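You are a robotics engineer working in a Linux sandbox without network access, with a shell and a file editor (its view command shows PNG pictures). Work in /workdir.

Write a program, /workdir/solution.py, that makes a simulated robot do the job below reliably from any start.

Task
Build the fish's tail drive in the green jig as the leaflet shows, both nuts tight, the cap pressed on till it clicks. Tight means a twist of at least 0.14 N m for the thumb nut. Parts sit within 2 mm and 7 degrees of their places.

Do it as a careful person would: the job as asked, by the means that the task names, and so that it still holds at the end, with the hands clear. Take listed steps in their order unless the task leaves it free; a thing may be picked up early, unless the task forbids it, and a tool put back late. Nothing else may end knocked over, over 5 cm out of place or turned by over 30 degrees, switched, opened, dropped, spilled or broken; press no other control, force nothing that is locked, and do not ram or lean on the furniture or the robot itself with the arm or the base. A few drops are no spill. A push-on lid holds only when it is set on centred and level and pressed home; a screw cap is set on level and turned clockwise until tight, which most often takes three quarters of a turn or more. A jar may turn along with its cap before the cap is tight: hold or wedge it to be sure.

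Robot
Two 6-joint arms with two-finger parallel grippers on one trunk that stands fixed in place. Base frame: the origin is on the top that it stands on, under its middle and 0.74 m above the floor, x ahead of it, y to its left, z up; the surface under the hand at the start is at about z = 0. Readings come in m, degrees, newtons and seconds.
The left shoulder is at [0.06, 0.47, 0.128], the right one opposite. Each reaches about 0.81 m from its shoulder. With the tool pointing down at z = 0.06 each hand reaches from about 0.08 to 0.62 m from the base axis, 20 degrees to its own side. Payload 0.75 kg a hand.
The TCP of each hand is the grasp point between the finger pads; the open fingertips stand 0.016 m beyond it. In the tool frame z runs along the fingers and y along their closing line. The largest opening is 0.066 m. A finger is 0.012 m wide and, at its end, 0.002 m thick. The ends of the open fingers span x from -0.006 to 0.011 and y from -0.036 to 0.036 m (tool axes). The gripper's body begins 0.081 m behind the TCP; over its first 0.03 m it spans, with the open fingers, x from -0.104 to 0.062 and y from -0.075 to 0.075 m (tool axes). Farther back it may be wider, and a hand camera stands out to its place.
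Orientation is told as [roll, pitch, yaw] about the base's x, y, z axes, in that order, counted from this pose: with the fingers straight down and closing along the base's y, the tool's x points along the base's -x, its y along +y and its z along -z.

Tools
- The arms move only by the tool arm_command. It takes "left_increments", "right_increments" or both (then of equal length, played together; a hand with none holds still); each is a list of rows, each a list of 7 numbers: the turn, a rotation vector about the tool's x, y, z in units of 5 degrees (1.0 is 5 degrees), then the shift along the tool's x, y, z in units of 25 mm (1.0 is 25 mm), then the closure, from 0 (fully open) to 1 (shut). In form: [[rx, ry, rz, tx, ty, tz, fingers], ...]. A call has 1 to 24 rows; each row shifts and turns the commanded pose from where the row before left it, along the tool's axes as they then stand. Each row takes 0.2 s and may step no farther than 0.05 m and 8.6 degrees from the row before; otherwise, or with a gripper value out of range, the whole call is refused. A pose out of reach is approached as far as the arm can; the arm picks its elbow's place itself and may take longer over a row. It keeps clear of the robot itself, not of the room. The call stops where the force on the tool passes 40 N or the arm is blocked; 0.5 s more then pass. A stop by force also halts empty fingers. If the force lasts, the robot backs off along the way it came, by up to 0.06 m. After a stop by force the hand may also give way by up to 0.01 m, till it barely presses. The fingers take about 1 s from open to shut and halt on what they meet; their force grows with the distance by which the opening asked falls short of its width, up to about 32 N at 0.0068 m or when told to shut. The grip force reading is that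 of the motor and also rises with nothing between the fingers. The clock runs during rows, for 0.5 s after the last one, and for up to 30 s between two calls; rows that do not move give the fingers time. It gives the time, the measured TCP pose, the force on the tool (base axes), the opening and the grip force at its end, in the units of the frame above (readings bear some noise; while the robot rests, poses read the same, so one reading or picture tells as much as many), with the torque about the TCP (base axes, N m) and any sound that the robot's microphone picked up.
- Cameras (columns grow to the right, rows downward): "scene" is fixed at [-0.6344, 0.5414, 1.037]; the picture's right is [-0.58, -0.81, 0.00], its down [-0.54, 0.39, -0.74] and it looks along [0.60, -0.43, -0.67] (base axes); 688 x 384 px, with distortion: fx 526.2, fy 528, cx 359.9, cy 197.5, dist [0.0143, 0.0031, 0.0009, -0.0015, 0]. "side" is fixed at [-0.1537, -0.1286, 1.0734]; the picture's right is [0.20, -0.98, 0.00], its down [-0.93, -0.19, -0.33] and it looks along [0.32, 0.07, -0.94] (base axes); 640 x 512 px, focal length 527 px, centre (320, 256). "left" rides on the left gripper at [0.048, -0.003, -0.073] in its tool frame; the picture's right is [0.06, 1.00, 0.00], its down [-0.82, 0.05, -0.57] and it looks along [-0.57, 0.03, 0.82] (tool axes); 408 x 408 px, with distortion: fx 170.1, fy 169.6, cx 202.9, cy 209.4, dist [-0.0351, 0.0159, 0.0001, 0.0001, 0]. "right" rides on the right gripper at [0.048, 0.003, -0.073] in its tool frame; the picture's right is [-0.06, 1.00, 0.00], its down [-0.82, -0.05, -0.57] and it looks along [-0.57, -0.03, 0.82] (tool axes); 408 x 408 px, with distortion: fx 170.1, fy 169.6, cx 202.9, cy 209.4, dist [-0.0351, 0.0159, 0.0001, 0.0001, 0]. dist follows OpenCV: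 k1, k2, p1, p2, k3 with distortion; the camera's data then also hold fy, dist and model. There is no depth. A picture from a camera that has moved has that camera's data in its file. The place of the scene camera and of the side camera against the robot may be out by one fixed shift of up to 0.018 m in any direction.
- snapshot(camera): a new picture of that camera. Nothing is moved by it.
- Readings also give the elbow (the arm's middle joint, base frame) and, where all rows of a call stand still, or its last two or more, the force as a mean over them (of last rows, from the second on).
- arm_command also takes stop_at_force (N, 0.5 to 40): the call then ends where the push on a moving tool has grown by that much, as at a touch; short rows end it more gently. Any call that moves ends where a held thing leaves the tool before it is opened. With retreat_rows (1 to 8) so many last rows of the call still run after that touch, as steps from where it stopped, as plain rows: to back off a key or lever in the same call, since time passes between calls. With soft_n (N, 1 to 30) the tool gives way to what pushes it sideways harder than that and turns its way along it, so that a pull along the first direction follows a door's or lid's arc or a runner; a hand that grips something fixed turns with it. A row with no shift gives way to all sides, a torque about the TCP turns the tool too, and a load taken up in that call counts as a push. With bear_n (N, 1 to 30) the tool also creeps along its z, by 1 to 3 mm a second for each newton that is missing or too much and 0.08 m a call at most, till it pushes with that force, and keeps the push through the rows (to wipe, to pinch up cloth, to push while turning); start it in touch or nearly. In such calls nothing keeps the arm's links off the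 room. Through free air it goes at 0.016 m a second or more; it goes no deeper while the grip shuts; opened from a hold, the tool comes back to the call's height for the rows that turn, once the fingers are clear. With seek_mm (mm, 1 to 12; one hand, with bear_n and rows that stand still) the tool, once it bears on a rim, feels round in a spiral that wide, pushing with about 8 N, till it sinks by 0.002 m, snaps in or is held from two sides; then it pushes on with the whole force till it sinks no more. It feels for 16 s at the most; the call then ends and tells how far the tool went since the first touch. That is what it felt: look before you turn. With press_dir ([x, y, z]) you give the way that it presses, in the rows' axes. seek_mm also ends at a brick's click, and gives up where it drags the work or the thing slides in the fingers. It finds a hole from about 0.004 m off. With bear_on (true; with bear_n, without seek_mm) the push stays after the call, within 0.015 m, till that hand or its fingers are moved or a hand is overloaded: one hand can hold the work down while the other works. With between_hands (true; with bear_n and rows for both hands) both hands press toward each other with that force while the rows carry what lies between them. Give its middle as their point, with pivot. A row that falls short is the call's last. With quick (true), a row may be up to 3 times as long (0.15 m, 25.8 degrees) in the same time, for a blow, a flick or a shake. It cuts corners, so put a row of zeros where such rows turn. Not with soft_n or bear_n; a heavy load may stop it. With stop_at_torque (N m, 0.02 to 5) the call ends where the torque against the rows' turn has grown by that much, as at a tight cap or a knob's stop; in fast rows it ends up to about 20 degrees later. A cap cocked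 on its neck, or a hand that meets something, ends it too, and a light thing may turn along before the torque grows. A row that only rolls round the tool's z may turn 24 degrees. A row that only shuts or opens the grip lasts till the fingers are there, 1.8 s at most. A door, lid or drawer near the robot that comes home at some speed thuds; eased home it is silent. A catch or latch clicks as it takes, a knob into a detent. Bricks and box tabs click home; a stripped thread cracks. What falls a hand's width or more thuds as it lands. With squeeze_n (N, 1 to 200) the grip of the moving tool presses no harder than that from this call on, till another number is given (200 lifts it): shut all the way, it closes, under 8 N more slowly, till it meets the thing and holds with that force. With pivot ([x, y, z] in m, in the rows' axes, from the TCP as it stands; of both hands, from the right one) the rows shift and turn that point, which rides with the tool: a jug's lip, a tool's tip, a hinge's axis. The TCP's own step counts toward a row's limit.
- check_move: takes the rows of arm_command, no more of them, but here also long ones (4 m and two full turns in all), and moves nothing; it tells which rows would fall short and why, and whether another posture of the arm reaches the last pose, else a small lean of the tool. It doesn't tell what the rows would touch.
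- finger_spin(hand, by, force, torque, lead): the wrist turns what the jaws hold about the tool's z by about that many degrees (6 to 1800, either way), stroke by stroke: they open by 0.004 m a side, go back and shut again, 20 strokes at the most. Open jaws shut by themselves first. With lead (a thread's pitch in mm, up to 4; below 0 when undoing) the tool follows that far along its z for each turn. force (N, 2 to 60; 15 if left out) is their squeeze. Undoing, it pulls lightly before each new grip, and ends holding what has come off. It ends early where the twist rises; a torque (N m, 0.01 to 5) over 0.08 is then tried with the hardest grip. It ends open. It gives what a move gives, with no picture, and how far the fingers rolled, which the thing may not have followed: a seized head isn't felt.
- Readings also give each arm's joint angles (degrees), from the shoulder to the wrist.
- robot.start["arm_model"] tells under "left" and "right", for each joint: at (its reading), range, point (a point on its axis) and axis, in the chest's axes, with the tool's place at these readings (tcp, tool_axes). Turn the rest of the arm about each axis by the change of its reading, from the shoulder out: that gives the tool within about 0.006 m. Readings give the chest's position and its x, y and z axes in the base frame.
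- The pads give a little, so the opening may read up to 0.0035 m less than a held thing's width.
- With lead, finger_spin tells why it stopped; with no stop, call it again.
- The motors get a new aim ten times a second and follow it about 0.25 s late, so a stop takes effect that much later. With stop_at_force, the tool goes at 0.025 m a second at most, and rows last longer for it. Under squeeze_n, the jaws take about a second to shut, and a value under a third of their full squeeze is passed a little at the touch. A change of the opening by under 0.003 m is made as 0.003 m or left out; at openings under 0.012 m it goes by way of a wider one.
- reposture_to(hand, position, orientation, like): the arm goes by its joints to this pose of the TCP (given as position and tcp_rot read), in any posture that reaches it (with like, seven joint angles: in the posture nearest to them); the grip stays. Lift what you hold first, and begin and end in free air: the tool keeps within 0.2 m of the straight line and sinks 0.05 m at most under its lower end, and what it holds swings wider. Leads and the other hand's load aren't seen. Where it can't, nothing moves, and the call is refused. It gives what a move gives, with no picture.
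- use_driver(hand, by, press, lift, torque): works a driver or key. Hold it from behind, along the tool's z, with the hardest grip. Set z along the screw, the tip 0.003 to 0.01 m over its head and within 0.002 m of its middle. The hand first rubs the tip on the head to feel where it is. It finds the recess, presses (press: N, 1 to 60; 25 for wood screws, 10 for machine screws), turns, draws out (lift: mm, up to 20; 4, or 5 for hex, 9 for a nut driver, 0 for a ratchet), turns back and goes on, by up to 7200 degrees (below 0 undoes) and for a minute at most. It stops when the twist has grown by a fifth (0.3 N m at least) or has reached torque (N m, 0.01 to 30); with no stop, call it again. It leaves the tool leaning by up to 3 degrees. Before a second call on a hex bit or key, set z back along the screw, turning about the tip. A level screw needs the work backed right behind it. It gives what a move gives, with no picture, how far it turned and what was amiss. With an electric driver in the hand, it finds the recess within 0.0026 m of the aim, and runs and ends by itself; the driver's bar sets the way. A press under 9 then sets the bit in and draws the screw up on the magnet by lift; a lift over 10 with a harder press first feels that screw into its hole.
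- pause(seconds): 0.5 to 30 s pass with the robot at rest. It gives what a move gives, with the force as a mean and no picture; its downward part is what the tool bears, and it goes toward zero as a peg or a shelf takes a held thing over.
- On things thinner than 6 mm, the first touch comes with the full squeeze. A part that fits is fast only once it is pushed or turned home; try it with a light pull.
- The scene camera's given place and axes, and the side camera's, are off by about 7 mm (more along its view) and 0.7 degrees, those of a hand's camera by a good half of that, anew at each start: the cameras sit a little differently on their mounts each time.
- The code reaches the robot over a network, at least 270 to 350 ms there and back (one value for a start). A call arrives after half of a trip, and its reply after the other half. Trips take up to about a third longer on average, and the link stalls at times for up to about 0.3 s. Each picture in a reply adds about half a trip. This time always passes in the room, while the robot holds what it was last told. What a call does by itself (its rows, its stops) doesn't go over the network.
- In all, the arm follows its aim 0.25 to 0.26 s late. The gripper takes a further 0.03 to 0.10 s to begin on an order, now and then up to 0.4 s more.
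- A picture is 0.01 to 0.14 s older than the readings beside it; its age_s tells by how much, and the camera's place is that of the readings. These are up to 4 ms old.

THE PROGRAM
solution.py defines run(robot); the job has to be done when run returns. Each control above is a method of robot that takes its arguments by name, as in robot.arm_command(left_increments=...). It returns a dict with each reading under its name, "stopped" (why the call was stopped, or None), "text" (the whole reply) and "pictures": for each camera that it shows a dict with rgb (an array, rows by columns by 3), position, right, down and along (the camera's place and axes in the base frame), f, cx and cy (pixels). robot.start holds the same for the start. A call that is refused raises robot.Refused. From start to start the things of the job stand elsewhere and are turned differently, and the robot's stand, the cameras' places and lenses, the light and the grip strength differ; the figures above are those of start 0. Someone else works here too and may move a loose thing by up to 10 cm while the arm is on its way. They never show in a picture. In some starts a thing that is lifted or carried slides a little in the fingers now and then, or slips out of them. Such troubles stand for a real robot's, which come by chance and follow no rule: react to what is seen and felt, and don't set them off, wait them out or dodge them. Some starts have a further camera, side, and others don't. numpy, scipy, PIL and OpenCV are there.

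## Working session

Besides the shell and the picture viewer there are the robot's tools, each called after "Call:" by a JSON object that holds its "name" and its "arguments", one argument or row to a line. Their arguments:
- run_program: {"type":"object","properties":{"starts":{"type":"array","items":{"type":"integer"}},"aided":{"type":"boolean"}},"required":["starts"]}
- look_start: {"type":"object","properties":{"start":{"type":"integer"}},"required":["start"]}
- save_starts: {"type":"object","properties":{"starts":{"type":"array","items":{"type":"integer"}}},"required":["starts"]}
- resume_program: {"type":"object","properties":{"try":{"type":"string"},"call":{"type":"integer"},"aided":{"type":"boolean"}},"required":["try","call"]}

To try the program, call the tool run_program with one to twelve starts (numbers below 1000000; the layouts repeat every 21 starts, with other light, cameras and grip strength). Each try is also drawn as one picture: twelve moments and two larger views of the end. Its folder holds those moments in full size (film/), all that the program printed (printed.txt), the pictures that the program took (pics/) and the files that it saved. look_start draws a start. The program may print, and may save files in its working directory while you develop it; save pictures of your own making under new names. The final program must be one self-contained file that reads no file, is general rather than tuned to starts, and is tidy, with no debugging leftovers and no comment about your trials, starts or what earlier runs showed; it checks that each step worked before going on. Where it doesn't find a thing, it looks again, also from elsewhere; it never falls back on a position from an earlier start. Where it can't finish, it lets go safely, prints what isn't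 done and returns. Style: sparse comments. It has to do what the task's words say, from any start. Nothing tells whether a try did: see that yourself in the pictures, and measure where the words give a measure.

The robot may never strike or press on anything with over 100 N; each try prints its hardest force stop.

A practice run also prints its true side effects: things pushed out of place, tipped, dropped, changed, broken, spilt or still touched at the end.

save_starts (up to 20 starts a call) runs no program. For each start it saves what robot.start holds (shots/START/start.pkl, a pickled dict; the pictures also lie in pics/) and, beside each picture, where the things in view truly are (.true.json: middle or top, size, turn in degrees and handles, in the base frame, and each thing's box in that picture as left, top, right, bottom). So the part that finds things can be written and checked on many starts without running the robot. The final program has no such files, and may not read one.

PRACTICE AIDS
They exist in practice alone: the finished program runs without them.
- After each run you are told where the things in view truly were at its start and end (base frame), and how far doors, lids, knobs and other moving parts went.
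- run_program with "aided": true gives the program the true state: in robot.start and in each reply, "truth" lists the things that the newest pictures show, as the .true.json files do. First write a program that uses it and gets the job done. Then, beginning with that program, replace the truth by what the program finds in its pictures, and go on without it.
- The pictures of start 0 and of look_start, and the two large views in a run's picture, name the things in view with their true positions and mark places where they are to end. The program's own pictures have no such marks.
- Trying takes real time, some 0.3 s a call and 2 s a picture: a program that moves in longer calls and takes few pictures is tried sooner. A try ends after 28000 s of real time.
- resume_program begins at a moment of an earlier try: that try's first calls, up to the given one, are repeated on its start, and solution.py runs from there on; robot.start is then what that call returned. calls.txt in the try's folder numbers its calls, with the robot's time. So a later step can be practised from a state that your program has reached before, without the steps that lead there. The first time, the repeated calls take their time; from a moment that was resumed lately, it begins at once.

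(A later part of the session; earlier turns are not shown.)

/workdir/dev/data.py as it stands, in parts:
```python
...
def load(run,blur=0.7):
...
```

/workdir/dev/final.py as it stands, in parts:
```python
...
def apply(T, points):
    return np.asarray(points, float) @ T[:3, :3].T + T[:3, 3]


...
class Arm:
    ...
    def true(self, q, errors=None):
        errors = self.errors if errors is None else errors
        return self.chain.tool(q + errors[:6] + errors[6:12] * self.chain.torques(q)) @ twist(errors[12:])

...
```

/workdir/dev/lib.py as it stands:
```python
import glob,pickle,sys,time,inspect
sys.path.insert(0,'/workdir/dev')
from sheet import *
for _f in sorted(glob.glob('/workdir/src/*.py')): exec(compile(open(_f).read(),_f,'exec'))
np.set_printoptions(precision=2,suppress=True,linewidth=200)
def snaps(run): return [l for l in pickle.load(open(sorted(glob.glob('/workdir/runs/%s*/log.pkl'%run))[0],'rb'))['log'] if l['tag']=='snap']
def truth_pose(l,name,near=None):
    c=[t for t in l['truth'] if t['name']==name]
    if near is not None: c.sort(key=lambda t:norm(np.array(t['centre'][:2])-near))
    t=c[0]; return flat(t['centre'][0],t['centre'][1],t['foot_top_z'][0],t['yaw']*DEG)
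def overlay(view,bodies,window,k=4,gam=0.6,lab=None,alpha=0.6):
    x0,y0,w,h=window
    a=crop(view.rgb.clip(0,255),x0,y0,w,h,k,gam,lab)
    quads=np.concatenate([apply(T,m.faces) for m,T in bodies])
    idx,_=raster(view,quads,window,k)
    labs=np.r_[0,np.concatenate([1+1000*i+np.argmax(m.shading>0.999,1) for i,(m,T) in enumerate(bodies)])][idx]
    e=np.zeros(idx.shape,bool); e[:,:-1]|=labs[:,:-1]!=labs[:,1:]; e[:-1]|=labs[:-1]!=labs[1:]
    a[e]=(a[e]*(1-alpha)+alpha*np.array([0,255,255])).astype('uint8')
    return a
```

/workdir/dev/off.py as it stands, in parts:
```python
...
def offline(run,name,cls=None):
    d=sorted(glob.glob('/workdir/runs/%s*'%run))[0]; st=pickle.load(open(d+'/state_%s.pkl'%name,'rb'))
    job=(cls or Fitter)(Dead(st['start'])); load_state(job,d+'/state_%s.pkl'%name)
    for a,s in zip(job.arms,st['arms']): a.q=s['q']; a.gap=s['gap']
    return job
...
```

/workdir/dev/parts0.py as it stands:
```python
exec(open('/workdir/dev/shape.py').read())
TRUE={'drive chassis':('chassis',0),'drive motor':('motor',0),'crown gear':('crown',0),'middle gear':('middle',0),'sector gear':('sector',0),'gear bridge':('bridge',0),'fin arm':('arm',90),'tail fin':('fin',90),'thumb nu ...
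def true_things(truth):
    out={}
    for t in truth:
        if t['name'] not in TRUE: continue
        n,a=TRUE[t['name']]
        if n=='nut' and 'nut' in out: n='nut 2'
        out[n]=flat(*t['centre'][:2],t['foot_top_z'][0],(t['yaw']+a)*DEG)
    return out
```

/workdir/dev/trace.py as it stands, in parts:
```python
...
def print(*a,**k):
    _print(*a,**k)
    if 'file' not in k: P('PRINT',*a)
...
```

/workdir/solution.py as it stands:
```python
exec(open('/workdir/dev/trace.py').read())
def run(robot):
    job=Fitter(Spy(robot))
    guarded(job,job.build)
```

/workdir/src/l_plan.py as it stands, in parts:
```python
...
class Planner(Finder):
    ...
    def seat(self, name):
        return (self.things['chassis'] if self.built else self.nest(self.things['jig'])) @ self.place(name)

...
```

```bash
cd /workdir; cat dev/trace.py; cat dev/stat.py; sed -n 110,230p runs/057_start205/trace.txt | cut -c1-220
```

```text
# tracing wrappers for the build layer
exec(open('/workdir/dev/harness.py').read())
import functools,traceback,resource
TR=open('trace.txt','w')
def P(*a): print('[%d]'%CALLS[0],*a,file=TR,flush=True)
def truth_of(job,name,near):
    c=[t for t in (job.rig.robot.truth or []) if TRUE.get(t['name'],[0])[0]==kind(name)]
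    if not c: return ''
    t=min(c,key=lambda t:norm(np.array(t['centre'][:2])-near[:2,3]))
    return 'TRUTH %s yaw %.0f tilt %.0f z %s'%(np.array(t['centre'][:2])*1e3,t['yaw']+TRUE[t['name']][1],t['tilt'],np.array(t['foot_top_z'])*1e3)
def pz(T): return '%s yaw %.1f tilt %.1f'%((T[:3,3]*1e3).round(1),yaw_of(T)/DEG,tilt_of(T)/DEG)
def r1(v): return np.round(v,1)
def hook(cls,name,after=None,before=None):
    f=getattr(cls,name)
    def g(self,*a,**k):
        b=before(self,*a,**k) if before else None
        r=f(self,*a,**k)
        if after: after(self,r,b,*a,**k)
        return r
    setattr(cls,name,g)
def _loose(job,s,b,arm,name,reach):
    if s: draw(s); P(' loose',name,'pic',s.view.n,'share %.2f'%s.share(),'moved',r1(untwist(inv(b)@job.things[name])*U),pz(job.things[name]),truth_of(job,name,b))
    else: P(' loose',name,'NOT SEEN pic',len(LOG)-1,truth_of(job,name,b))
hook(Picker,'sight_loose',_loose,lambda job,arm,name,reach:job.things[name])
hook(Planner,'plan',lambda job,r,b,name:sys._getframe(2).f_code.co_name=='approach' and P('plan',name,'cost %.1f'%r[0],r[1] and r[1].hand,'yaw %.0f lean %.0f'%(r[2]/DEG,r[3]/DEG)))
def _pick(job,arm,b,name):
    s=HELD[0]; draw(s); P(' held',name,'pic',s.view.n,'share %.2f'%s.share(),'change',r1(s.x[7:14]*np.r_[U,1e3]),'gap %.1f'%(arm.gap*1e3),truth_of(job,name,arm.tool)); HELD[0]=None
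hook(Picker,'pick',_pick)
HELD=[None]
def _slid(job,r,b,s):
    if len(s.bodies)==1: HELD[0]=s
    if r is not None: P('   SLID',s.view.n,r1(untwist(shift(-PAD,0,.004-TIP)@r@inv(s.placed(0))@shift(PAD,0,TIP-.004))*U))
hook(Picker,'slid',_slid)
def _works(job,r,b,view,bodies,name):
    arm=view.arm; s,seat=r
    if not bodies[0].held: return
    draw(s); P(' works',name,'pic',s.view.n,'shares',np.array([s.share(k) for k in range(len(s.bodies))]),'tool',r1(s.x[:6]*U),'first',r1(s.x[7:14]*np.r_[U,1e3]),'off',r1(untwist(inv(seat)@arm.tool@s.placed(0))*U))
hook(Builder,'sight_works',_works)
def _seated(job,r,b,view,name):
    s,off=r; draw(s); P(' seated',name,'pic',view.n,'shares',np.array([s.share(k) for k in range(len(s.bodies))]),'tool',r1(s.x[:6]*U),'off',r1(untwist(off)*U),truth_of(job,name,job.seat(name)))
hook(Builder,'sight_seated',_seated)
LAST=[None]
def _offset(job,r,b,arm,seat):
    if LAST[0]!=CALLS[0]: P('   offset',r1(np.array(r)*1e3),'xy',r1(((arm.tool@arm.load[1])[:2,3]-seat[:2,3])*1e3),'F',arm.force)
    LAST[0]=CALLS[0]
hook(Builder,'offset',_offset)
hook(Builder,'wiggle',None,lambda job,*a:P('   WIGGLE'))
hook(Builder,'offer',lambda job,r,b,*a:r is None and P('   NOT ENTERED'),lambda job,arm,yaw,nudge,seek:P('  OFFER',nudge[:2]*1e3))
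hook(Builder,'lower',lambda job,r,b,*a:r or P('   NOT LOWERED'))
hook(Builder,'ease_down',None,lambda job,*a:P('  EASE DOWN'))
hook(Picker,'put_back',None,lambda job,*a:P('  PUT BACK'))
hook(Picker,'make_room',lambda job,r,b,spot,cost:b is not None and norm(b-job.things['fin'])>1e-4 and P(' ROOM',pz(b),'->',pz(job.things['fin'])),lambda job,spot,cost:job.things.get('fin'))
hook(Picker,'shut',lambda job,r,b,arm,name,grip:arm.load or P('  SHUT FAILED'))
hook(Picker,'holds',lambda job,r,b,arm:r or P('  gap %.1f'%(arm.gap*1e3)))
hook(Arm,'reaches',lambda arm,r,b,goal:r or P('  NO REACH'))
hook(Arm,'feel',lambda arm,r,b,**k:P('   SEEK',(arm.rig.reply['stopped'] or '')[:90]))
hook(Arm,'roll',lambda arm,r,b,angle,step,**k:P('   roll %.0f ->%.1f twist %.2f'%(angle/DEG,arm.q[5]*arm.chain.clockwise/DEG,arm.twist),'' if r else arm.rig.reply['stopped'][:60]) if angle>13*DEG or abs(arm.twist)>.075 else None)
hook(Builder,'inspect',lambda job,r,b,arm,name,rise=0:P(' CHECK',name,r,truth_of(job,name,job.seat(name))))
hook(Picker,'hunt',lambda job,r,b,arm,name:P(' HUNTED',name,pz(job.things[name]),truth_of(job,name,job.things[name])),lambda job,arm,name:P(' HUNT',name))
def _note(tag):
    def f(job,name=''): NOTE[0]=tag+' '+name; P('====',NOTE[0],'t=%.0f'%job.rig.robot.time,'cpu %.0f'%time.process_time(),'mem %.0f'%(resource.getrusage(0).ru_maxrss/1e3))
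    return f
hook(Builder,'install',lambda job,r,b,name:save_state(job,name.replace(' ','')),_note('install'))
hook(Fitter,'tighten',lambda job,r,b,name:save_state(job,'tight'+name[-1]),_note('tighten'))
hook(Fitter,'press_cap',lambda job,r,b:save_state(job,'pressed'),_note('press'))
hook(Finder,'take_stock',lambda job,r,b:(save_state(job,'stock'),P('missing',[n for n in LOOSE if n not in job.things])))
_call=Rig.call; KNOWN={}
def call(self,control,**k):
    r=_call(self,control,**k)
    if r.get('heard') or r['stopped']: P('   !!',r.get('heard') or '',(r['stopped'] or '')[:200])
    held=[kind(a.load[0]) for a in self.arms if a.load]
    for t in r.get('truth') or []:
        n=TRUE.get(t['name'],[t['name']])[0]; c=np.array(t['centre']); old=KNOWN.setdefault(n,[])
        if n in held: KNOWN[n]=[]; continue
        if len(old)>=1+(n=='nut') and min(norm(c-o) for o in old)>.0035:
            k=int(np.argmin([norm(c-o) for o in old])); P('   ?? MOVED',n,old[k]*1e3,c*1e3,'tilt',t['tilt']); old[k]=c
        elif all(norm(c-o)>.0035 for o in old): old.append(c)
    return r
Rig.call=call
_print=print
def print(*a,**k):
    _print(*a,**k)
    if 'file' not in k: P('PRINT',*a)
def guarded(job,f):
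    try: f()
    except BaseException as e:
        P('END',traceback.format_exc()); _print('FAILED at',NOTE[0],repr(e)[:200])
    else: P('END ok'); _print('finished')
    finally: dump(job)
    job.leave()
import sys,glob,re,collections
rows=collections.defaultdict(list)
for pat in sys.argv[1:]:
  for d in sorted(glob.glob('/workdir/runs/%s*'%pat)):
    try: L=open(d+'/trace.txt').read().split('\n')
    except: continue
    cur=None; s=''
    def flush():
        if cur: rows[cur].append(s)
    for l in L:
        m=re.search(r'==== (\w+) ?(.*?) t=',l)
        if m: flush(); cur=m.group(2) if m.group(1)=='install' else None; s=''
        for k,c in (('OFFER','o'),('SEEK','S'),('WIGGLE','w'),('NOT ENTERED','x'),('NOT LOWERED','X'),('EASE','E'),('PUT BACK','P'),('HUNT ','H'),('SLID','~'),('PRINT','!'),('MOVED','?')):
            if k in l and not (c=='?' and s.endswith('?')): s+=c
    flush()
for k,v in rows.items(): print(k.ljust(8),' '.join(v))
[268] STATE bridge call 268 t=666
[268] ==== install nut 1 t=666 cpu 103 mem 389
[268] plan nut 1 cost 0.6 right yaw 150 lean 0
[274]  loose nut 1 pic 67 share 0.85 moved [-1.8  1.1  0.8  0.   0.  -0.8] [ 356.3 -172.     0.8] yaw -0.8 tilt 0.0 TRUTH [ 360. -169.] yaw -78 tilt 0 z [ 0. 16.]
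[278]  loose nut 1 pic 68 share 0.83 moved [-0.3  0.   0.2  0.   0.  -1.2] [ 356.  -171.9    1. ] yaw -1.9 tilt 0.0 TRUTH [ 360. -169.] yaw -78 tilt 0 z [ 0. 16.]
[282]  held nut 1 pic 69 share 0.85 change [-0.6  0.4  0.5  0.9  1.3 -0.2 -0.2] gap 18.3 TRUTH [ 360. -170.] yaw -74 tilt 0 z [23. 39.]
[285]   OFFER [0. 0.]
[286]  works nut 1 pic 70 shares [0.7  0.78 0.75 0.65] tool [-0.  -1.3  0.9 -0.9  0.3 -0.1] first [-0.   0.1 -0.  -0.  -0.1  1.6  2.2] off [ 0.7  1.4 13.2 -1.2 -0.1 16.6]
[287]    offset [0.3 9.7] xy [ 0.2 -0.2] F [-0.8  2.1 -0.8]
[288]    offset [0.5 2.6] xy [0.5 0. ] F [1.1 5.9 1.2]
[290]  works nut 1 pic 71 shares [0.75 0.79 0.76 0.65] tool [ 0.1 -0.9  0.6 -0.9  0.3 -0.2] first [ 0.2 -0.1 -0.1 -0.6 -0.8  1.   1.4] off [-0.8  0.5  0.2 -0.5 -0.7 16.2]
[290]    offset [0.9 0.2] xy [0.5 0.8] F [-1.  -4.2 -2.5]
[296]  seated nut 1 pic 72 shares [0.79 0.78 0.65 0.86] tool [-0.5 -0.3  0.5 -0.3  0.3 -0. ] off [ 0.2  0.1  1.3  0.1  0.8 15.5] TRUTH [164.  21.] yaw -149 tilt 0 z [51. 67.]
[296]  CHECK nut 1 0.0 TRUTH [164.  21.] yaw -149 tilt 0 z [51. 67.]
[296] STATE nut1 call 296 t=727
[296] ==== tighten nut 1 t=727 cpu 108 mem 389
[301]  seated nut 1 pic 73 shares [ 0.72  0.77  0.78 -0.13] tool [ 1.1 -1.5  0.6 -0.5  0.   0. ] off [ 0.   0.2  0.1 -0.9  0.4  0.2] TRUTH [164.  21.] yaw -149 tilt 0 z [51. 67.]
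[306]    roll 300 ->149.0 twist 0.03 
[313]    roll 300 ->149.0 twist 0.00 
[322]    roll 300 ->149.4 twist 0.00 
[327]    !!  stopped in row 1 (left hand): the held thing left the tool; the commanded pose is now the measured one
[327]    ?? MOVED nut [164.  21.  59.] [166.  20.  56.] tilt 0
[327] PRINT the left arm stopped: stopped in row 1 (left hand): the held thing left the tool; the commanded pose is now the measured one; trying again
[330] ==== tighten nut 1 t=809 cpu 110 mem 389
[334]  seated nut 1 pic 74 shares [0.68 0.75 0.74 0.16] tool [ 2.5 -0.4  0.6  0.6 -0.1 -0.1] off [ 0.  -0.1 -2.9  0.5  0.4 -0.6] TRUTH [166.  20.] yaw 31 tilt 0 z [48. 64.]
[341]    roll 300 ->149.4 twist 0.01 
[350]    roll 300 ->149.3 twist 0.06 
[399]    ?? MOVED sector [164. -83.  46.] [164. -81.  49.] tilt 2
[399]    ?? MOVED nut [166.  20.  56.] [164.  23.  54.] tilt 2
[399]    roll 12 ->-42.5 twist 0.08 
[401]    ?? MOVED middle [164. -58.  30.] [164. -56.  33.] tilt 2
[402]    ?? MOVED chassis [164. -50.  34.] [164. -48.  39.] tilt 4
[402]    ?? MOVED motor [165.  -9.  22.] [165.  -7.  25.] tilt 4
[402]    ?? MOVED crown [164. -37.  22.] [164. -36.  26.] tilt 4
[402]    ?? MOVED sector [164. -81.  49.] [163. -80.  53.] tilt 4
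[402]    ?? MOVED bridge [164. -49.  42.] [163. -47.  47.] tilt 4
[407]    roll 12 ->45.8 twist 0.10 
[409]    ?? MOVED sector [163. -80.  53.] [167. -80.  52.] tilt 4
[410]    ?? MOVED bridge [163. -47.  47.] [167. -48.  46.] tilt 3
[411]    ?? MOVED chassis [164. -48.  39.] [167. -49.  36.] tilt 3
[411]    ?? MOVED nut [164.  23.  54.] [168.  22.  55.] tilt 3
[412]    ?? MOVED sector [167. -80.  52.] [167. -82.  48.] tilt 3
[413]    ?? MOVED crown [164. -36.  26.] [166. -37.  23.] tilt 3
[414]    ?? MOVED bridge [167. -48.  46.] [166. -50.  43.] tilt 2
[415]    ?? MOVED motor [165.  -7.  25.] [166.  -9.  22.] tilt 0
[415]    ?? MOVED middle [164. -56.  33.] [165. -58.  30.] tilt 0
[415]    ?? MOVED nut [168.  22.  55.] [165.  21.  53.] tilt 0
[422]    ?? MOVED chassis [167. -49.  36.] [164. -50.  34.] tilt 0
[423]    ?? MOVED sector [167. -82.  48.] [164. -82.  46.] tilt 0
[429]    ?? MOVED middle [165. -58.  30.] [164. -56.  33.] tilt 2
[429]    ?? MOVED sector [164. -82.  46.] [164. -81.  50.] tilt 2
[431]    ?? MOVED sector [164. -81.  50.] [165. -82.  46.] tilt 0
[431]    roll 12 ->-19.2 twist 0.10 
[432]    roll 4 ->-15.1 twist 0.12 
[433]    roll 4 ->-11.5 twist 0.18 
[434]    roll 4 ->-7.5 twist 0.22 
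[440]  seated nut 1 pic 75 shares [0.7  0.75 0.61 0.79] tool [-0.4 -1.   0.3 -0.   0.1 -0.1] off [ 0.1 -0.1 -5.6  0.2  0.4 -1.2] TRUTH [166.  21.] yaw -154 tilt 0 z [45. 61.]
[440]  CHECK nut 1 0.0 TRUTH [166.  21.] yaw -154 tilt 0 z [45. 61.]
[440] STATE tight1 call 440 t=978
[440] plan fin cost 0.4 right yaw 0 lean 0
[444]  loose fin pic 76 share 0.53 moved [-3.1  0.2  0.6  0.   0.   1.2] [ 205.8 -303.1   12.6] yaw 91.2 tilt 0.0 TRUTH [ 210. -301.] yaw 92 tilt 0 z [ 12. 177.]
[448]  loose fin pic 77 share 0.27 moved [ 0.2  0.3 -1.5  0.   0.   0.4] [ 205.5 -302.9   11.1] yaw 91.6 tilt 0.0 TRUTH [ 210. -301.] yaw 92 tilt 0 z [ 12. 177.]
[450]  loose fin pic 78 share 0.36 moved [-0.3 -0.3  0.5  0.   0.   0. ] [ 205.8 -303.1   11.6] yaw 91.6 tilt 0.0 TRUTH [ 210. -301.] yaw 92 tilt 0 z [ 12. 177.]
[453]    ?? MOVED stand [ 210. -301.   12.] [ 230. -336.   12.] tilt 0
[456]  loose fin pic 79 share 0.72 moved [-0.1  0.1  0.7  0.   0.   0.2] [ 225.3 -339.3   12.7] yaw 93.2 tilt 0.0 TRUTH [ 230. -336.] yaw 93 tilt 0 z [ 12. 177.]
[456]  ROOM [ 206. -300.   12.] yaw 90.0 tilt 0.0 -> [ 225.3 -339.3   12.7] yaw 93.2 tilt 0.0
[457] ==== install nut 2 t=1017 cpu 116 mem 389
[457] plan nut 2 cost 3.2 right yaw 75 lean 16
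[461]    ?? MOVED nut [ 126. -359.    8.] [ 142. -281.    8.] tilt 0
[462]  loose nut 2 NOT SEEN pic 80 TRUTH [ 142. -281.] yaw -54 tilt 0 z [ 0. 16.]
[462]  HUNT nut 2
[467]  HUNTED nut 2 [ 137.6 -282.9    0. ] yaw 0.0 tilt 0.0 TRUTH [ 142. -281.] yaw -54 tilt 0 z [ 0. 16.]
[467] plan nut 2 cost 0.6 right yaw 150 lean 0
[471]  loose nut 2 pic 83 share 0.48 moved [-0.  -0.  -0.1  0.   0.  -1.3] [ 137.6 -283.    -0.1] yaw -1.3 tilt 0.0 TRUTH [ 142. -281.] yaw -54 tilt 0 z [ 0. 16.]
[475]  loose nut 2 pic 84 share 0.45 moved [-0.2  0.1 -0.2  0.   0.   0.3] [ 137.4 -282.9   -0.2] yaw -1.0 tilt 0.0 TRUTH [ 142. -281.] yaw -54 tilt 0 z [ 0. 16.]
[479]  held nut 2 pic 85 share 0.59 change [-0.7  0.3  0.4  0.7  0.7  0.2  1.3] gap 19.8 TRUTH [ 142. -282.] yaw -54 tilt 0 z [25. 41.]
[482]   OFFER [0. 0.]
[483]  works nut 2 pic 86 shares [0.59 0.69 0.77 0.79] tool [-0.1 -0.5  0.2 -0.3 -0.1 -0. ] first [ 0.3 -0.  -0.  -0.7 -1.1 -0.   0.7] off [-0.5 -0.1 15.1 -0.7 -0.8 15.5]
[484]    offset [0.6 9.6] xy [0.6 0.1] F [ 0.2 -2.1 -2.5]
[485]    ?? MOVED middle [164. -56.  33.] [165. -58.  30.] tilt 0
[485]    offset [0.6 2.1] xy [-0.2 -0.6] F [ 0.4  2.1 -0.1]
[487]  works nut 2 pic 87 shares [0.6  0.69 0.77 0.8 ] tool [-0.3 -0.4 -0.3 -0.3  0.2 -0.1] first [ 0.1  0.  -0.  -0.1 -0.1 -0.4  0.7] off [ 0.2  0.2  0.8 -0.2 -0.5 14.7]
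[487]    offset [0.3 0.8] xy [ 0.2 -0.2] F [0.3 0.  2.9]
[493]  seated nut 2 pic 88 shares [0.86 0.79 0.83 0.78] tool [-0.7  0.4 -0.8  0.1  0.4 -0. ] off [-0.1  0.1  1.1 -0.4 -0.2 15.4] TRUTH [ 165. -121.] yaw -129 tilt 0 z [51. 67.]
[493]  CHECK nut 2 0.0 TRUTH [ 165. -121.] yaw -129 tilt 0 z [51. 67.]
[493] STATE nut2 call 493 t=1098
[493] ==== tighten nut 2 t=1098 cpu 128 mem 389
[498]  seated nut 2 pic 89 shares [0.83 0.53 0.79 0.71] tool [-0.8 -0.   1.7  0.5  0.2  0.3] off [ 0.1  0.  -1.   0.3  0.   0.1] TRUTH [ 165. -121.] yaw -129 tilt 0 z [51. 67.]
[505]    roll 300 ->149.2 twist 0.00 
[514]    roll 300 ->148.9 twist -0.01 
[522]    roll 300 ->149.3 twist 0.00 
[531]    roll 300 ->149.1 twist -0.02 
[538]    ?? MOVED nut [ 165. -121.   59.] [ 165. -120.   55.] tilt 0
[538]    roll 300 ->149.0 twist -0.03 
[562]    roll 12 ->56.9 twist 0.09 
[564]    roll 12 ->73.3 twist 0.08 
[566]    roll 12 ->89.2 twist 0.08 
[587]    roll 12 ->-31.0 twist 0.09 
[617]    roll 12 ->-31.1 twist 0.13 
[618]    roll 4 ->-27.0 twist 0.11 
[619]    roll 4 ->-23.3 twist 0.20 
[625]  seated nut 2 pic 90 shares [0.78 0.79 0.78 0.76] tool [-1.1  0.3 -0.5  0.1  0.5 -0.1] off [-0.2  0.1 -5.2 -0.3 -0.5 -0.2] TRUTH [ 164. -121.] yaw -129 tilt 0 z [45. 61.]
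[625]  CHECK nut 2 0.0 TRUTH [ 164. -121.] yaw -129 tilt 0 z [45. 61.]
[625] STATE tight2 call 625 t=1324
[625] ==== install arm t=1324 cpu 132 mem 390
[625] plan arm cost 0.5 right yaw 180 lean 0
[629]  loose arm pic 91 share 0.89 moved [ 0.4  0.2  0.1  0.   0.  -0. ] [257.5 -81.6   0.1] yaw -73.5 tilt 0.0 TRUTH [261. -79.] yaw 107 tilt 0 z [ 0. 22.]
[633]  loose arm pic 92 share 0.89 moved [-0.2 -0.2  0.1  0.   0.  -0.1] [257.2 -81.5   0.2] yaw -73.6 tilt 0.0 TRUTH [261. -79.] yaw 107 tilt 0 z [ 0. 22.]
[637]  held arm pic 93 share 0.66 change [ 0.1  0.1 -0.1  0.   0.2 -0.2 -0.5] gap 14.9 TRUTH [261. -78.] yaw 107 tilt 0 z [24. 47.]
[641]   OFFER [0. 0.]
[642]  works arm pic 94 shares [0.78 0.75 0.68 0.78] tool [-0.5 -0.6  0.1 -0.2  0.2 -0.1] first [ 0.   0.  -0.   0.1 -0.  -0.  -0.4] off [  -0.1   -0.8   25.1   -0.3   -0.1 -179.4]
[643]    offset [ 1.3 10.3] xy [1.3 0.1] F [0.  1.8 0.1]
[645]    offset [ 0.5 10.1] xy [ 0.5 -0.1] F [ 0.  -2.1 -1.8]
[646]    offset [0.1 3. ] xy [ 0.1 -0. ] F [ 0.1 -1.5 -1.6]
[648]  works arm pic 95 shares [0.77 0.76 0.72 0.84] tool [-0.2 -0.5  0.3 -0.1  0.3 -0. ] first [ 0.   0.  -0.   0.1 -0.1  0.  -0.3] off [  -0.3    0.5   -1.2   -0.2   -0.3 -179.6]
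[648]    offset [ 0.6 -1.2] xy [-0.2  0.5] F [ 0.5 -1.1 -2.2]
[654]  seated arm pic 96 shares [0.9  0.8  0.84 0.93] tool [-0.3 -0.3 -0.3 -0.1  0.4 -0.1] off [  -0.1    0.3   -1.    -0.3   -0.7 -179.4] TRUTH [164. -84.] yaw 1 tilt 0 z [47. 69.]
[654]  CHECK arm 0.0 TRUTH [164. -84.] yaw 1 tilt 0 z [47. 69.]
[654] STATE arm call 654 t=1389
[654] ==== install cap t=1389 cpu 139 mem 411
[654] plan cap cost 0.4 right yaw 150 lean 0
```

```bash
cd /workdir; cat dev/harness.py; sed -n 320,330p runs/057_start205/calls.txt | cut -c1-250; python - <<'E'
import pickle,numpy as np
L=pickle.load(open('runs/057_start205/log.pkl','rb'))
print(type(L),len(L)); 
print(L[0].keys() if isinstance(L,list) else L.keys())
E
```

```text
# dev logging around the real code
exec(open('/workdir/dev/lib.py').read()); exec(open('/workdir/dev/parts0.py').read())
U=np.r_[[1e3]*3,[1/DEG]*3]
LOG=[]; NOTE=['']; CALLS=[0]
class Spy:
    def __init__(s,robot): s.r=robot; s.start=robot.start; s.Refused=robot.Refused; s.truth=robot.start.get('truth'); s.time=robot.start['time']
    def __getattr__(s,name):
        f=getattr(s.r,name)
        def call(**kw):
            CALLS[0]+=1
            r=f(**kw)
            if name=='snapshot': s.picture=r['pictures'][kw['camera']]; s.truth=r.get('truth') or s.truth
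            s.time=r.get('time',s.time)
            return r
        return call
_look=look
def look(arm):
    v=_look(arm); r=arm.rig.robot; v.n=len(LOG)
    LOG.append(dict(pic=r.picture,hand=arm.hand,q=arm.q,gap=arm.gap,truth=r.truth,note=NOTE[0],call=CALLS[0],load=arm.load)); return v
def draw(s,name=None,k=2):
    v=s.view; a=overlay(v,list(zip(s.meshes,s.poses(s.x))),(0,0,408,408),k,0.7,'%d %s'%(v.n,NOTE[0]),0.45)
    cv2.imwrite(name or 'ov_%03d.jpg'%v.n,a)
def dump(job):
    pickle.dump(dict(log=LOG,moves=MOVES,start=job.rig.robot.start,arms={a.hand:dict(errors=a.errors,mount=a.mount,blur=a.blur,table=a.table) for a in job.arms},things=job.things),open('log.pkl','wb'))
def save_state(job,name):
    c=job.calibration
    st=dict(arms=[{k:v for k,v in vars(a).items() if k!='rig'} for a in job.arms],
            job={k:v for k,v in vars(job).items() if k not in('rig','arms','views','calibration') and not callable(v)},
            cal={**{k:v for k,v in vars(c).items() if k not in('arms','records')},'records':{k:(v[0].hand,*v[1:]) for k,v in c.records.items()}})
    for a in st['arms']: a['chain']=vars(a['chain'])
    st['start']=job.rig.robot.start; st['call']=CALLS[0]
    pickle.dump(st,open('state_%s.pkl'%name,'wb')); globals().get('P',print)('STATE',name,'call',CALLS[0],'t=%.0f'%job.rig.robot.time)
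def load_state(job,path):
    st=pickle.load(open(path,'rb'))
    for a,d in zip(job.arms,st['arms']):
        d=dict(d); vars(a.chain).update(d.pop('chain')); vars(a).update(d); a.take(job.rig.robot.start)
    vars(job).update(st['job']); c=job.calibration=Calibration(job.arms,st['cal']['first']); vars(c).update(st['cal'])
    c.records={k:(job.arms[v[0]=='right'],*v[1:]) for k,v in c.records.items()}
def resume(robot,run,name,cls=None):
    import os
    d=sorted(glob.glob('/workdir/runs/%s*'%run))[0]; spy=Spy.__new__(Spy); spy.r=robot; spy.Refused=robot.Refused; spy.time=0
    st=pickle.load(open(d+'/state_%s.pkl'%name,'rb'))
    spy.start=dict(st.get('start') or pickle.load(open(d+'/log.pkl','rb'))['start']); spy.truth=spy.start.get('truth')
    CALLS[0]=st.get('call',55)
    r=spy.pause(seconds=.5); spy.start.update({k:v for k,v in r.items() if k not in('pictures','truth','arm_model')})
    job=(cls or Table)(spy); load_state(job,d+'/state_%s.pkl'%name); return job
MOVES=[]
_send=Arm.send
def send(self,aims,**kw):
    q0=self.q
    try: _send(self,aims,**kw)
    finally: MOVES.append(dict(hand=self.hand,aims=np.array(aims),q0=q0,q=self.q,force=self.force,note=NOTE[0],call=CALLS[0],torque=self.rig.reply.get(self.hand+'_moment')))
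Arm.send=send
320 787.9 s arm_command
321 788.9 s arm_command
322 792.7 s arm_command
323 794.1 s arm_command
324 797.8 s arm_command
325 800.7 s arm_command
326 802.4 s arm_command
327 803.1 s arm_command
328 804.7 s arm_command
329 807.6 s arm_command
330 808.7 s reposture_to
<class 'dict'> 5
dict_keys(['log', 'moves', 'start', 'arms', 'things'])
```

```bash
cd /workdir; export OMP_NUM_THREADS=1 OPENBLAS_NUM_THREADS=1; cat dev/off.py; python - <<'E'
exec(open('dev/off.py').read())
import pickle,numpy as np
np.set_printoptions(precision=1,suppress=True,linewidth=200)
job=offline('057_start205','tight1')
L=pickle.load(open('runs/057_start205/log.pkl','rb'))
arm=job.arms[0]
print('seat',job.seat('nut 1')[:3,3]*1e3)
for m in L['moves']:
    if 301<=m['call']<=434 and m['hand']=='left':
        T=arm.true(m['q']); A=arm.true(m['aims'][-1]-arm.lag(m['aims'][-1],0))
        print(m['call'],len(m['aims']),'tip',apply(T,[0,0,TIP])*1e3,'aim',apply(A,[0,0,TIP])*1e3,'q5 %.0f'%(m['q'][5]/DEG),'tilt %.1f'%(np.arccos(-T[2,2])/DEG),m['force'])
E
```

```text
# offline job from a saved state
exec(open('/workdir/dev/harness.py').read())
class Dead:
    Refused=KeyError
    def __init__(s,start): s.start=start
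def offline(run,name,cls=None):
    d=sorted(glob.glob('/workdir/runs/%s*'%run))[0]; st=pickle.load(open(d+'/state_%s.pkl'%name,'rb'))
    job=(cls or Fitter)(Dead(st['start'])); load_state(job,d+'/state_%s.pkl'%name)
    for a,s in zip(job.arms,st['arms']): a.q=s['q']; a.gap=s['gap']
    return job
def logged_view(job,run,n):
    d=sorted(glob.glob('/workdir/runs/%s*'%run))[0]
    if d not in _logs: _logs[d]=pickle.load(open(d+'/log.pkl','rb'))['log']
    l=_logs[d][n]; v=View(l['pic']); v.arm=job.arms[l['hand']=='right']; v.q=l['q']; v.gap=l['gap']; v.n=n; v.log=l
    return register(v)
_logs={}
seat [162.2  19.5  50.8]
302 10 tip [161.   20.3  56.6] aim [161.1  20.3  56.5] q5 150 tilt 0.0 [-2.3  6.  -2.5]
303 2 tip [161.5  20.   56.6] aim [161.1  20.3  56.5] q5 150 tilt 0.2 [ 1.1 -1.3  0.5]
304 2 tip [161.5  20.   56.6] aim [161.1  20.3  56.5] q5 150 tilt 0.2 [ 1.  -0.9 -0.9]
305 1 tip [161.5  19.8  56.6] aim [161.1  20.4  54.6] q5 150 tilt 0.3 [ 1.6 -3.8  2.4]
307 2 tip [162.8  19.8  56. ] aim [162.4  20.8  54.6] q5 -149 tilt 0.4 [-1.2  0.9 -1. ]
309 10 tip [161.2  19.9  55.9] aim [161.1  20.3  55.6] q5 150 tilt 0.2 [-0.7  2.7 -2.3]
310 2 tip [161.   20.9  56.2] aim [161.1  20.1  55.8] q5 150 tilt 0.1 [-1.6  3.4 -0.2]
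311 2 tip [161.   20.9  56.2] aim [161.1  20.1  55.8] q5 150 tilt 0.1 [-0.6  3.9 -0.3]
312 1 tip [161.   20.8  56.3] aim [161.1  20.2  53.8] q5 150 tilt 0.2 [-0.6 -0.8  0.8]
314 2 tip [162.3  20.1  55.4] aim [162.4  20.6  53.8] q5 -149 tilt 0.3 [-0.7  6.  -2. ]
316 10 tip [160.3  21.7  53.7] aim [161.1  20.3  54.8] q5 150 tilt 0.1 [-2.3  7.7 -2.1]
317 10 tip [161.1  19.   54.5] aim [161.1  20.3  54.8] q5 150 tilt 0.1 [ 0.2  1.2 -1.3]
318 10 tip [161.1  22.1  52.2] aim [161.1  20.3  54.8] q5 150 tilt 0.3 [ 0.2  3.6 -2.3]
319 2 tip [161.2  21.9  52.5] aim [161.1  21.2  53.6] q5 150 tilt 0.3 [-0.4  2.5 -0.7]
320 2 tip [161.3  21.8  52.7] aim [161.1  21.2  53.6] q5 150 tilt 0.3 [-0.5  3.4  0.1]
321 1 tip [161.2  21.8  52.9] aim [161.1  21.3  51.6] q5 150 tilt 0.2 [-0.4  1.6 -0.4]
323 2 tip [162.9  21.   53. ] aim [162.4  21.6  51.6] q5 -149 tilt 0.3 [ 0.7 -3.3 -0.3]
325 10 tip [161.1  19.7  55.9] aim [161.1  20.3  54. ] q5 150 tilt 0.1 [-0.2  3.3 -2.7]
326 2 tip [161.2  19.1  56. ] aim [161.1  20.   54.9] q5 150 tilt 0.2 [-0.4  3.1  0.4]
327 2 tip [161.1  18.8  57.1] aim [161.1  20.   54.9] q5 150 tilt 0.3 [-0.9  3.  -1.6]
328 2 tip [161.1  18.9  57.1] aim [160.2  22.6  46.8] q5 150 tilt 0.3 [ 0.6 -2.   0.5]
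329 10 tip [162.   17.2  95.2] aim [161.1  18.9  88.2] q5 150 tilt 1.5 [ 0.  -5.  -0.6]
331 2 tip [162.4  16.7  95.2] aim [162.   17.2  95.2] q5 150 tilt 1.6 [-0.2 -0.2 -1.1]
332 4 tip [162.4  20.7  90. ] aim [162.2  19.5  89.9] q5 150 tilt 0.1 [-0.5  0.1 -0.4]
333 7 tip [162.3  19.1  79.1] aim [162.2  19.5  79.8] q5 150 tilt 0.3 [ 0.3 -3.4 -0.3]
335 10 tip [162.1  20.2  54.2] aim [162.4  21.3  54.1] q5 150 tilt 0.0 [-1.5  3.5 -1.2]
336 9 tip [161.5  23.8  51.5] aim [162.4  21.3  54.1] q5 150 tilt 0.7 [-0.5  4.2 -2.1]
337 10 tip [162.7  20.8  55.1] aim [162.4  21.3  54.1] q5 150 tilt 0.0 [-1.3  4.8 -2.6]
338 2 tip [163.3  20.9  55.3] aim [162.6  21.   54.6] q5 150 tilt 0.2 [-0.3  0.7 -0.1]
339 2 tip [163.3  20.8  55.4] aim [162.6  21.   54.6] q5 150 tilt 0.2 [-0.9  2.4  0.2]
340 1 tip [163.3  20.8  55.4] aim [162.6  21.1  52.6] q5 150 tilt 0.2 [ 0.2 -3.   1.4]
342 2 tip [163.4  20.   55.3] aim [163.9  21.5  52.6] q5 -150 tilt 0.4 [ 0.3 -4.3  1.4]
344 9 tip [163.   22.   54.3] aim [162.4  21.3  53.3] q5 150 tilt 0.2 [-1.6  7.3 -3.1]
345 9 tip [162.8  19.4  54.9] aim [162.4  21.3  53.3] q5 150 tilt 0.1 [-2.2  5.8 -2.1]
346 8 tip [162.1  23.   52. ] aim [162.4  21.3  53.3] q5 150 tilt 0.5 [-1.1  6.4 -3.3]
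347 2 tip [162.2  22.9  52.4] aim [162.3  22.1  52.7] q5 150 tilt 0.5 [-1.2  4.9  0.2]
348 2 tip [162.1  22.6  52.8] aim [162.3  22.1  52.7] q5 150 tilt 0.4 [-0.7  2.3  0.1]
349 1 tip [162.2  22.6  52.8] aim [162.2  22.2  50.7] q5 150 tilt 0.4 [ 0.6 -1.9  1.5]
351 2 tip [163.8  21.4  52.2] aim [163.6  22.6  50.7] q5 -150 tilt 0.2 [-0.6  4.5 -1.9]
353 10 tip [163.5  20.5  53.1] aim [162.4  21.3  52.4] q5 150 tilt 0.1 [-0.3  2.5 -1.7]
354 9 tip [162.3  22.1  51.8] aim [162.4  21.3  52.4] q5 150 tilt 0.3 [-0.6  1.7 -1.3]
355 10 tip [162.6  20.4  52.8] aim [162.4  21.3  52.4] q5 150 tilt 0.1 [-0.3  2.2 -0.5]
356 2 tip [162.5  19.9  52.8] aim [162.5  20.8  52.6] q5 150 tilt 0.1 [ 1.6 -6.4  0.4]
357 2 tip [162.5  20.   52.8] aim [162.5  20.8  52.6] q5 150 tilt 0.2 [ 1.  -6.3  0.1]
358 1 tip [162.5  19.8  52.8] aim [162.5  20.9  50.6] q5 150 tilt 0.2 [ 0.8 -4.8  3.4]
383 2 tip [163.   20.5  52.4] aim [164.   21.7  50.6] q5 -130 tilt 0.1 [-0.9  2.3 -1.3]
385 9 tip [162.1  20.4  51.8] aim [162.4  21.3  51.6] q5 150 tilt 0.1 [-0.8  3.6 -2.7]
386 10 tip [162.4  20.   51.3] aim [162.4  21.3  51.6] q5 150 tilt 0.2 [-0.3 -1.3 -1.3]
387 10 tip [162.1  22.4  50.7] aim [162.4  21.3  51.6] q5 150 tilt 0.3 [-1.3  3.8 -2.6]
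388 2 tip [162.2  22.4  50.8] aim [162.3  21.8  51.2] q5 150 tilt 0.3 [-0.2 -3.2 -0.4]
389 2 tip [162.2  22.4  50.9] aim [162.3  21.8  51.2] q5 150 tilt 0.3 [-0.2 -2.8 -0.6]
390 1 tip [162.3  21.9  50.9] aim [162.2  21.9  49.2] q5 150 tilt 0.1 [ 0.1 -1.3  1.1]
415 2 tip [163.5  21.2  51.5] aim [163.9  22.8  49.2] q5 -122 tilt 0.2 [ 0.7 -0.4 -0.3]
417 10 tip [162.8  21.4  51.6] aim [162.4  21.3  50.9] q5 150 tilt 0.1 [-1.3  3.  -2.5]
418 2 tip [162.6  22.2  51.7] aim [162.6  21.3  51.3] q5 150 tilt 0.1 [-2.   7.9 -0.7]
419 2 tip [162.6  22.1  51.9] aim [162.6  21.3  51.3] q5 150 tilt 0.1 [-1.5  7.  -0.7]
420 1 tip [162.7  22.   52. ] aim [162.5  21.4  49.3] q5 150 tilt 0.0 [-1.   5.7  0.6]
```

```bash
cd /workdir; export OMP_NUM_THREADS=1 OPENBLAS_NUM_THREADS=1; python dev/lint.py | tail -5; cp dev/final.py solution.py; cp -r src dev/src_058
```

```text
unused angle in wiggle
unused there in wiggle
unknown attrs {'astype'}
never used ['force', 'ray']
long lines [727, 1031, 1037, 1195, 1258, 1792, 1995, 2113] lines 2475
```

Call:
{"name": "run_program", "arguments": {
  "starts": [211,213]
}}

```text
start 211: the program ran to its end; ended at 1483 s after 701 calls; force stops 0; side effects: none; picture: runs/058_start211/film.png
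truly, at the start (base frame, m): drive chassis middle [0.229, 0.339, 0.024], turned 146.0 degrees; drive motor middle [0.005, 0.16, 0.008], turned 12.0 degrees; crown gear middle [0.259, 0.222, 0.008], turned -55.0 degrees; middle gear middle [0.203, 0.192, 0.008], turned -95.0 degrees; sector gear middle [0.234, 0.087, 0.017], turned -70.0 degrees; gear bridge middle [0.038, -0.235, 0.015], turned -104.0 degrees; fin arm middle [0.201, -0.144, 0.011], turned 87.0 degrees; tail fin middle [0.279, -0.271, 0.095], turned 0.0 degrees; thumb nut middle [0.246, -0.021, 0.008], turned -5.0 degrees; thumb nut middle [0.111, -0.34, 0.008], turned 176.0 degrees; shaft cap middle [0.319, -0.03, 0.007], turned -48.0 degrees; leaflet middle [0.483, 0.177, 0.133], turned -79.0 degrees; fin stand middle [0.279, -0.271, 0.012], turned -90.0 degrees; bridge rest middle [0.037, -0.237, 0.006], turned -104.0 degrees
truly, at the end (base frame, m): drive chassis middle [0.165, 0.05, 0.034], turned -90.0 degrees; drive motor middle [0.165, 0.091, 0.022], turned -90.0 degrees; crown gear middle [0.165, 0.062, 0.022], turned -86.0 degrees; middle gear middle [0.165, 0.042, 0.03], turned -124.0 degrees; sector gear middle [0.165, 0.017, 0.046], turned -89.0 degrees; gear bridge middle [0.165, 0.05, 0.042], turned -91.0 degrees; fin arm middle [0.165, 0.015, 0.058], turned -89.0 degrees; tail fin middle [0.165, 0.014, 0.137], turned -89.0 degrees; thumb nut middle [0.165, 0.121, 0.053], turned -71.0 degrees; thumb nut middle [0.164, -0.021, 0.053], turned 90.0 degrees; shaft cap middle [0.165, 0.015, 0.062], turned -31.0 degrees; fin stand middle [0.279, -0.271, 0.012], turned -90.0 degrees; leaflet middle [0.483, 0.177, 0.133], turned -79.0 degrees; bridge rest middle [0.037, -0.237, 0.006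], turned -104.0 degrees
The tail drive is built.

start 213: the program ran to its end; ended at 1542 s after 701 calls; force stops 0; side effects: none; picture: runs/058_start213/film.png
truly, at the start (base frame, m): drive chassis middle [0.202, 0.313, 0.024], turned -125.0 degrees; drive motor middle [0.071, 0.202, 0.008], turned -109.0 degrees; crown gear middle [0.012, 0.121, 0.008], turned 119.0 degrees; middle gear middle [0.238, 0.078, 0.008], turned 25.0 degrees; sector gear middle [0.069, 0.316, 0.017], turned -67.0 degrees; gear bridge middle [0.027, -0.177, 0.015], turned -96.0 degrees; fin arm middle [0.219, -0.195, 0.011], turned 88.0 degrees; tail fin middle [0.172, -0.326, 0.095], turned 30.0 degrees; thumb nut middle [0.266, -0.057, 0.008], turned -135.0 degrees; thumb nut middle [0.213, -0.132, 0.008], turned 48.0 degrees; shaft cap middle [0.071, 0.019, 0.007], turned -161.0 degrees; fin stand middle [0.172, -0.326, 0.012], turned -60.0 degrees; leaflet middle [0.504, 0.065, 0.133], turned -89.0 degrees
truly, at the end (base frame, m): drive chassis middle [0.165, 0.0, 0.034], turned -90.0 degrees; drive motor middle [0.166, 0.041, 0.022], turned -90.0 degrees; crown gear middle [0.165, 0.013, 0.022], turned 108.0 degrees; middle gear middle [0.165, -0.007, 0.03], turned -35.0 degrees; sector gear middle [0.165, -0.032, 0.046], turned -92.0 degrees; gear bridge middle [0.165, 0.0, 0.042], turned -91.0 degrees; fin arm middle [0.165, -0.035, 0.058], turned 88.0 degrees; tail fin middle [0.165, -0.035, 0.137], turned -92.0 degrees; thumb nut middle [0.166, 0.071, 0.053], turned -126.0 degrees; thumb nut middle [0.165, -0.071, 0.053], turned 21.0 degrees; shaft cap middle [0.165, -0.034, 0.062], turned -164.0 degrees; fin stand middle [0.171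, -0.327, 0.012], turned -60.0 degrees
The tail drive is built.
```

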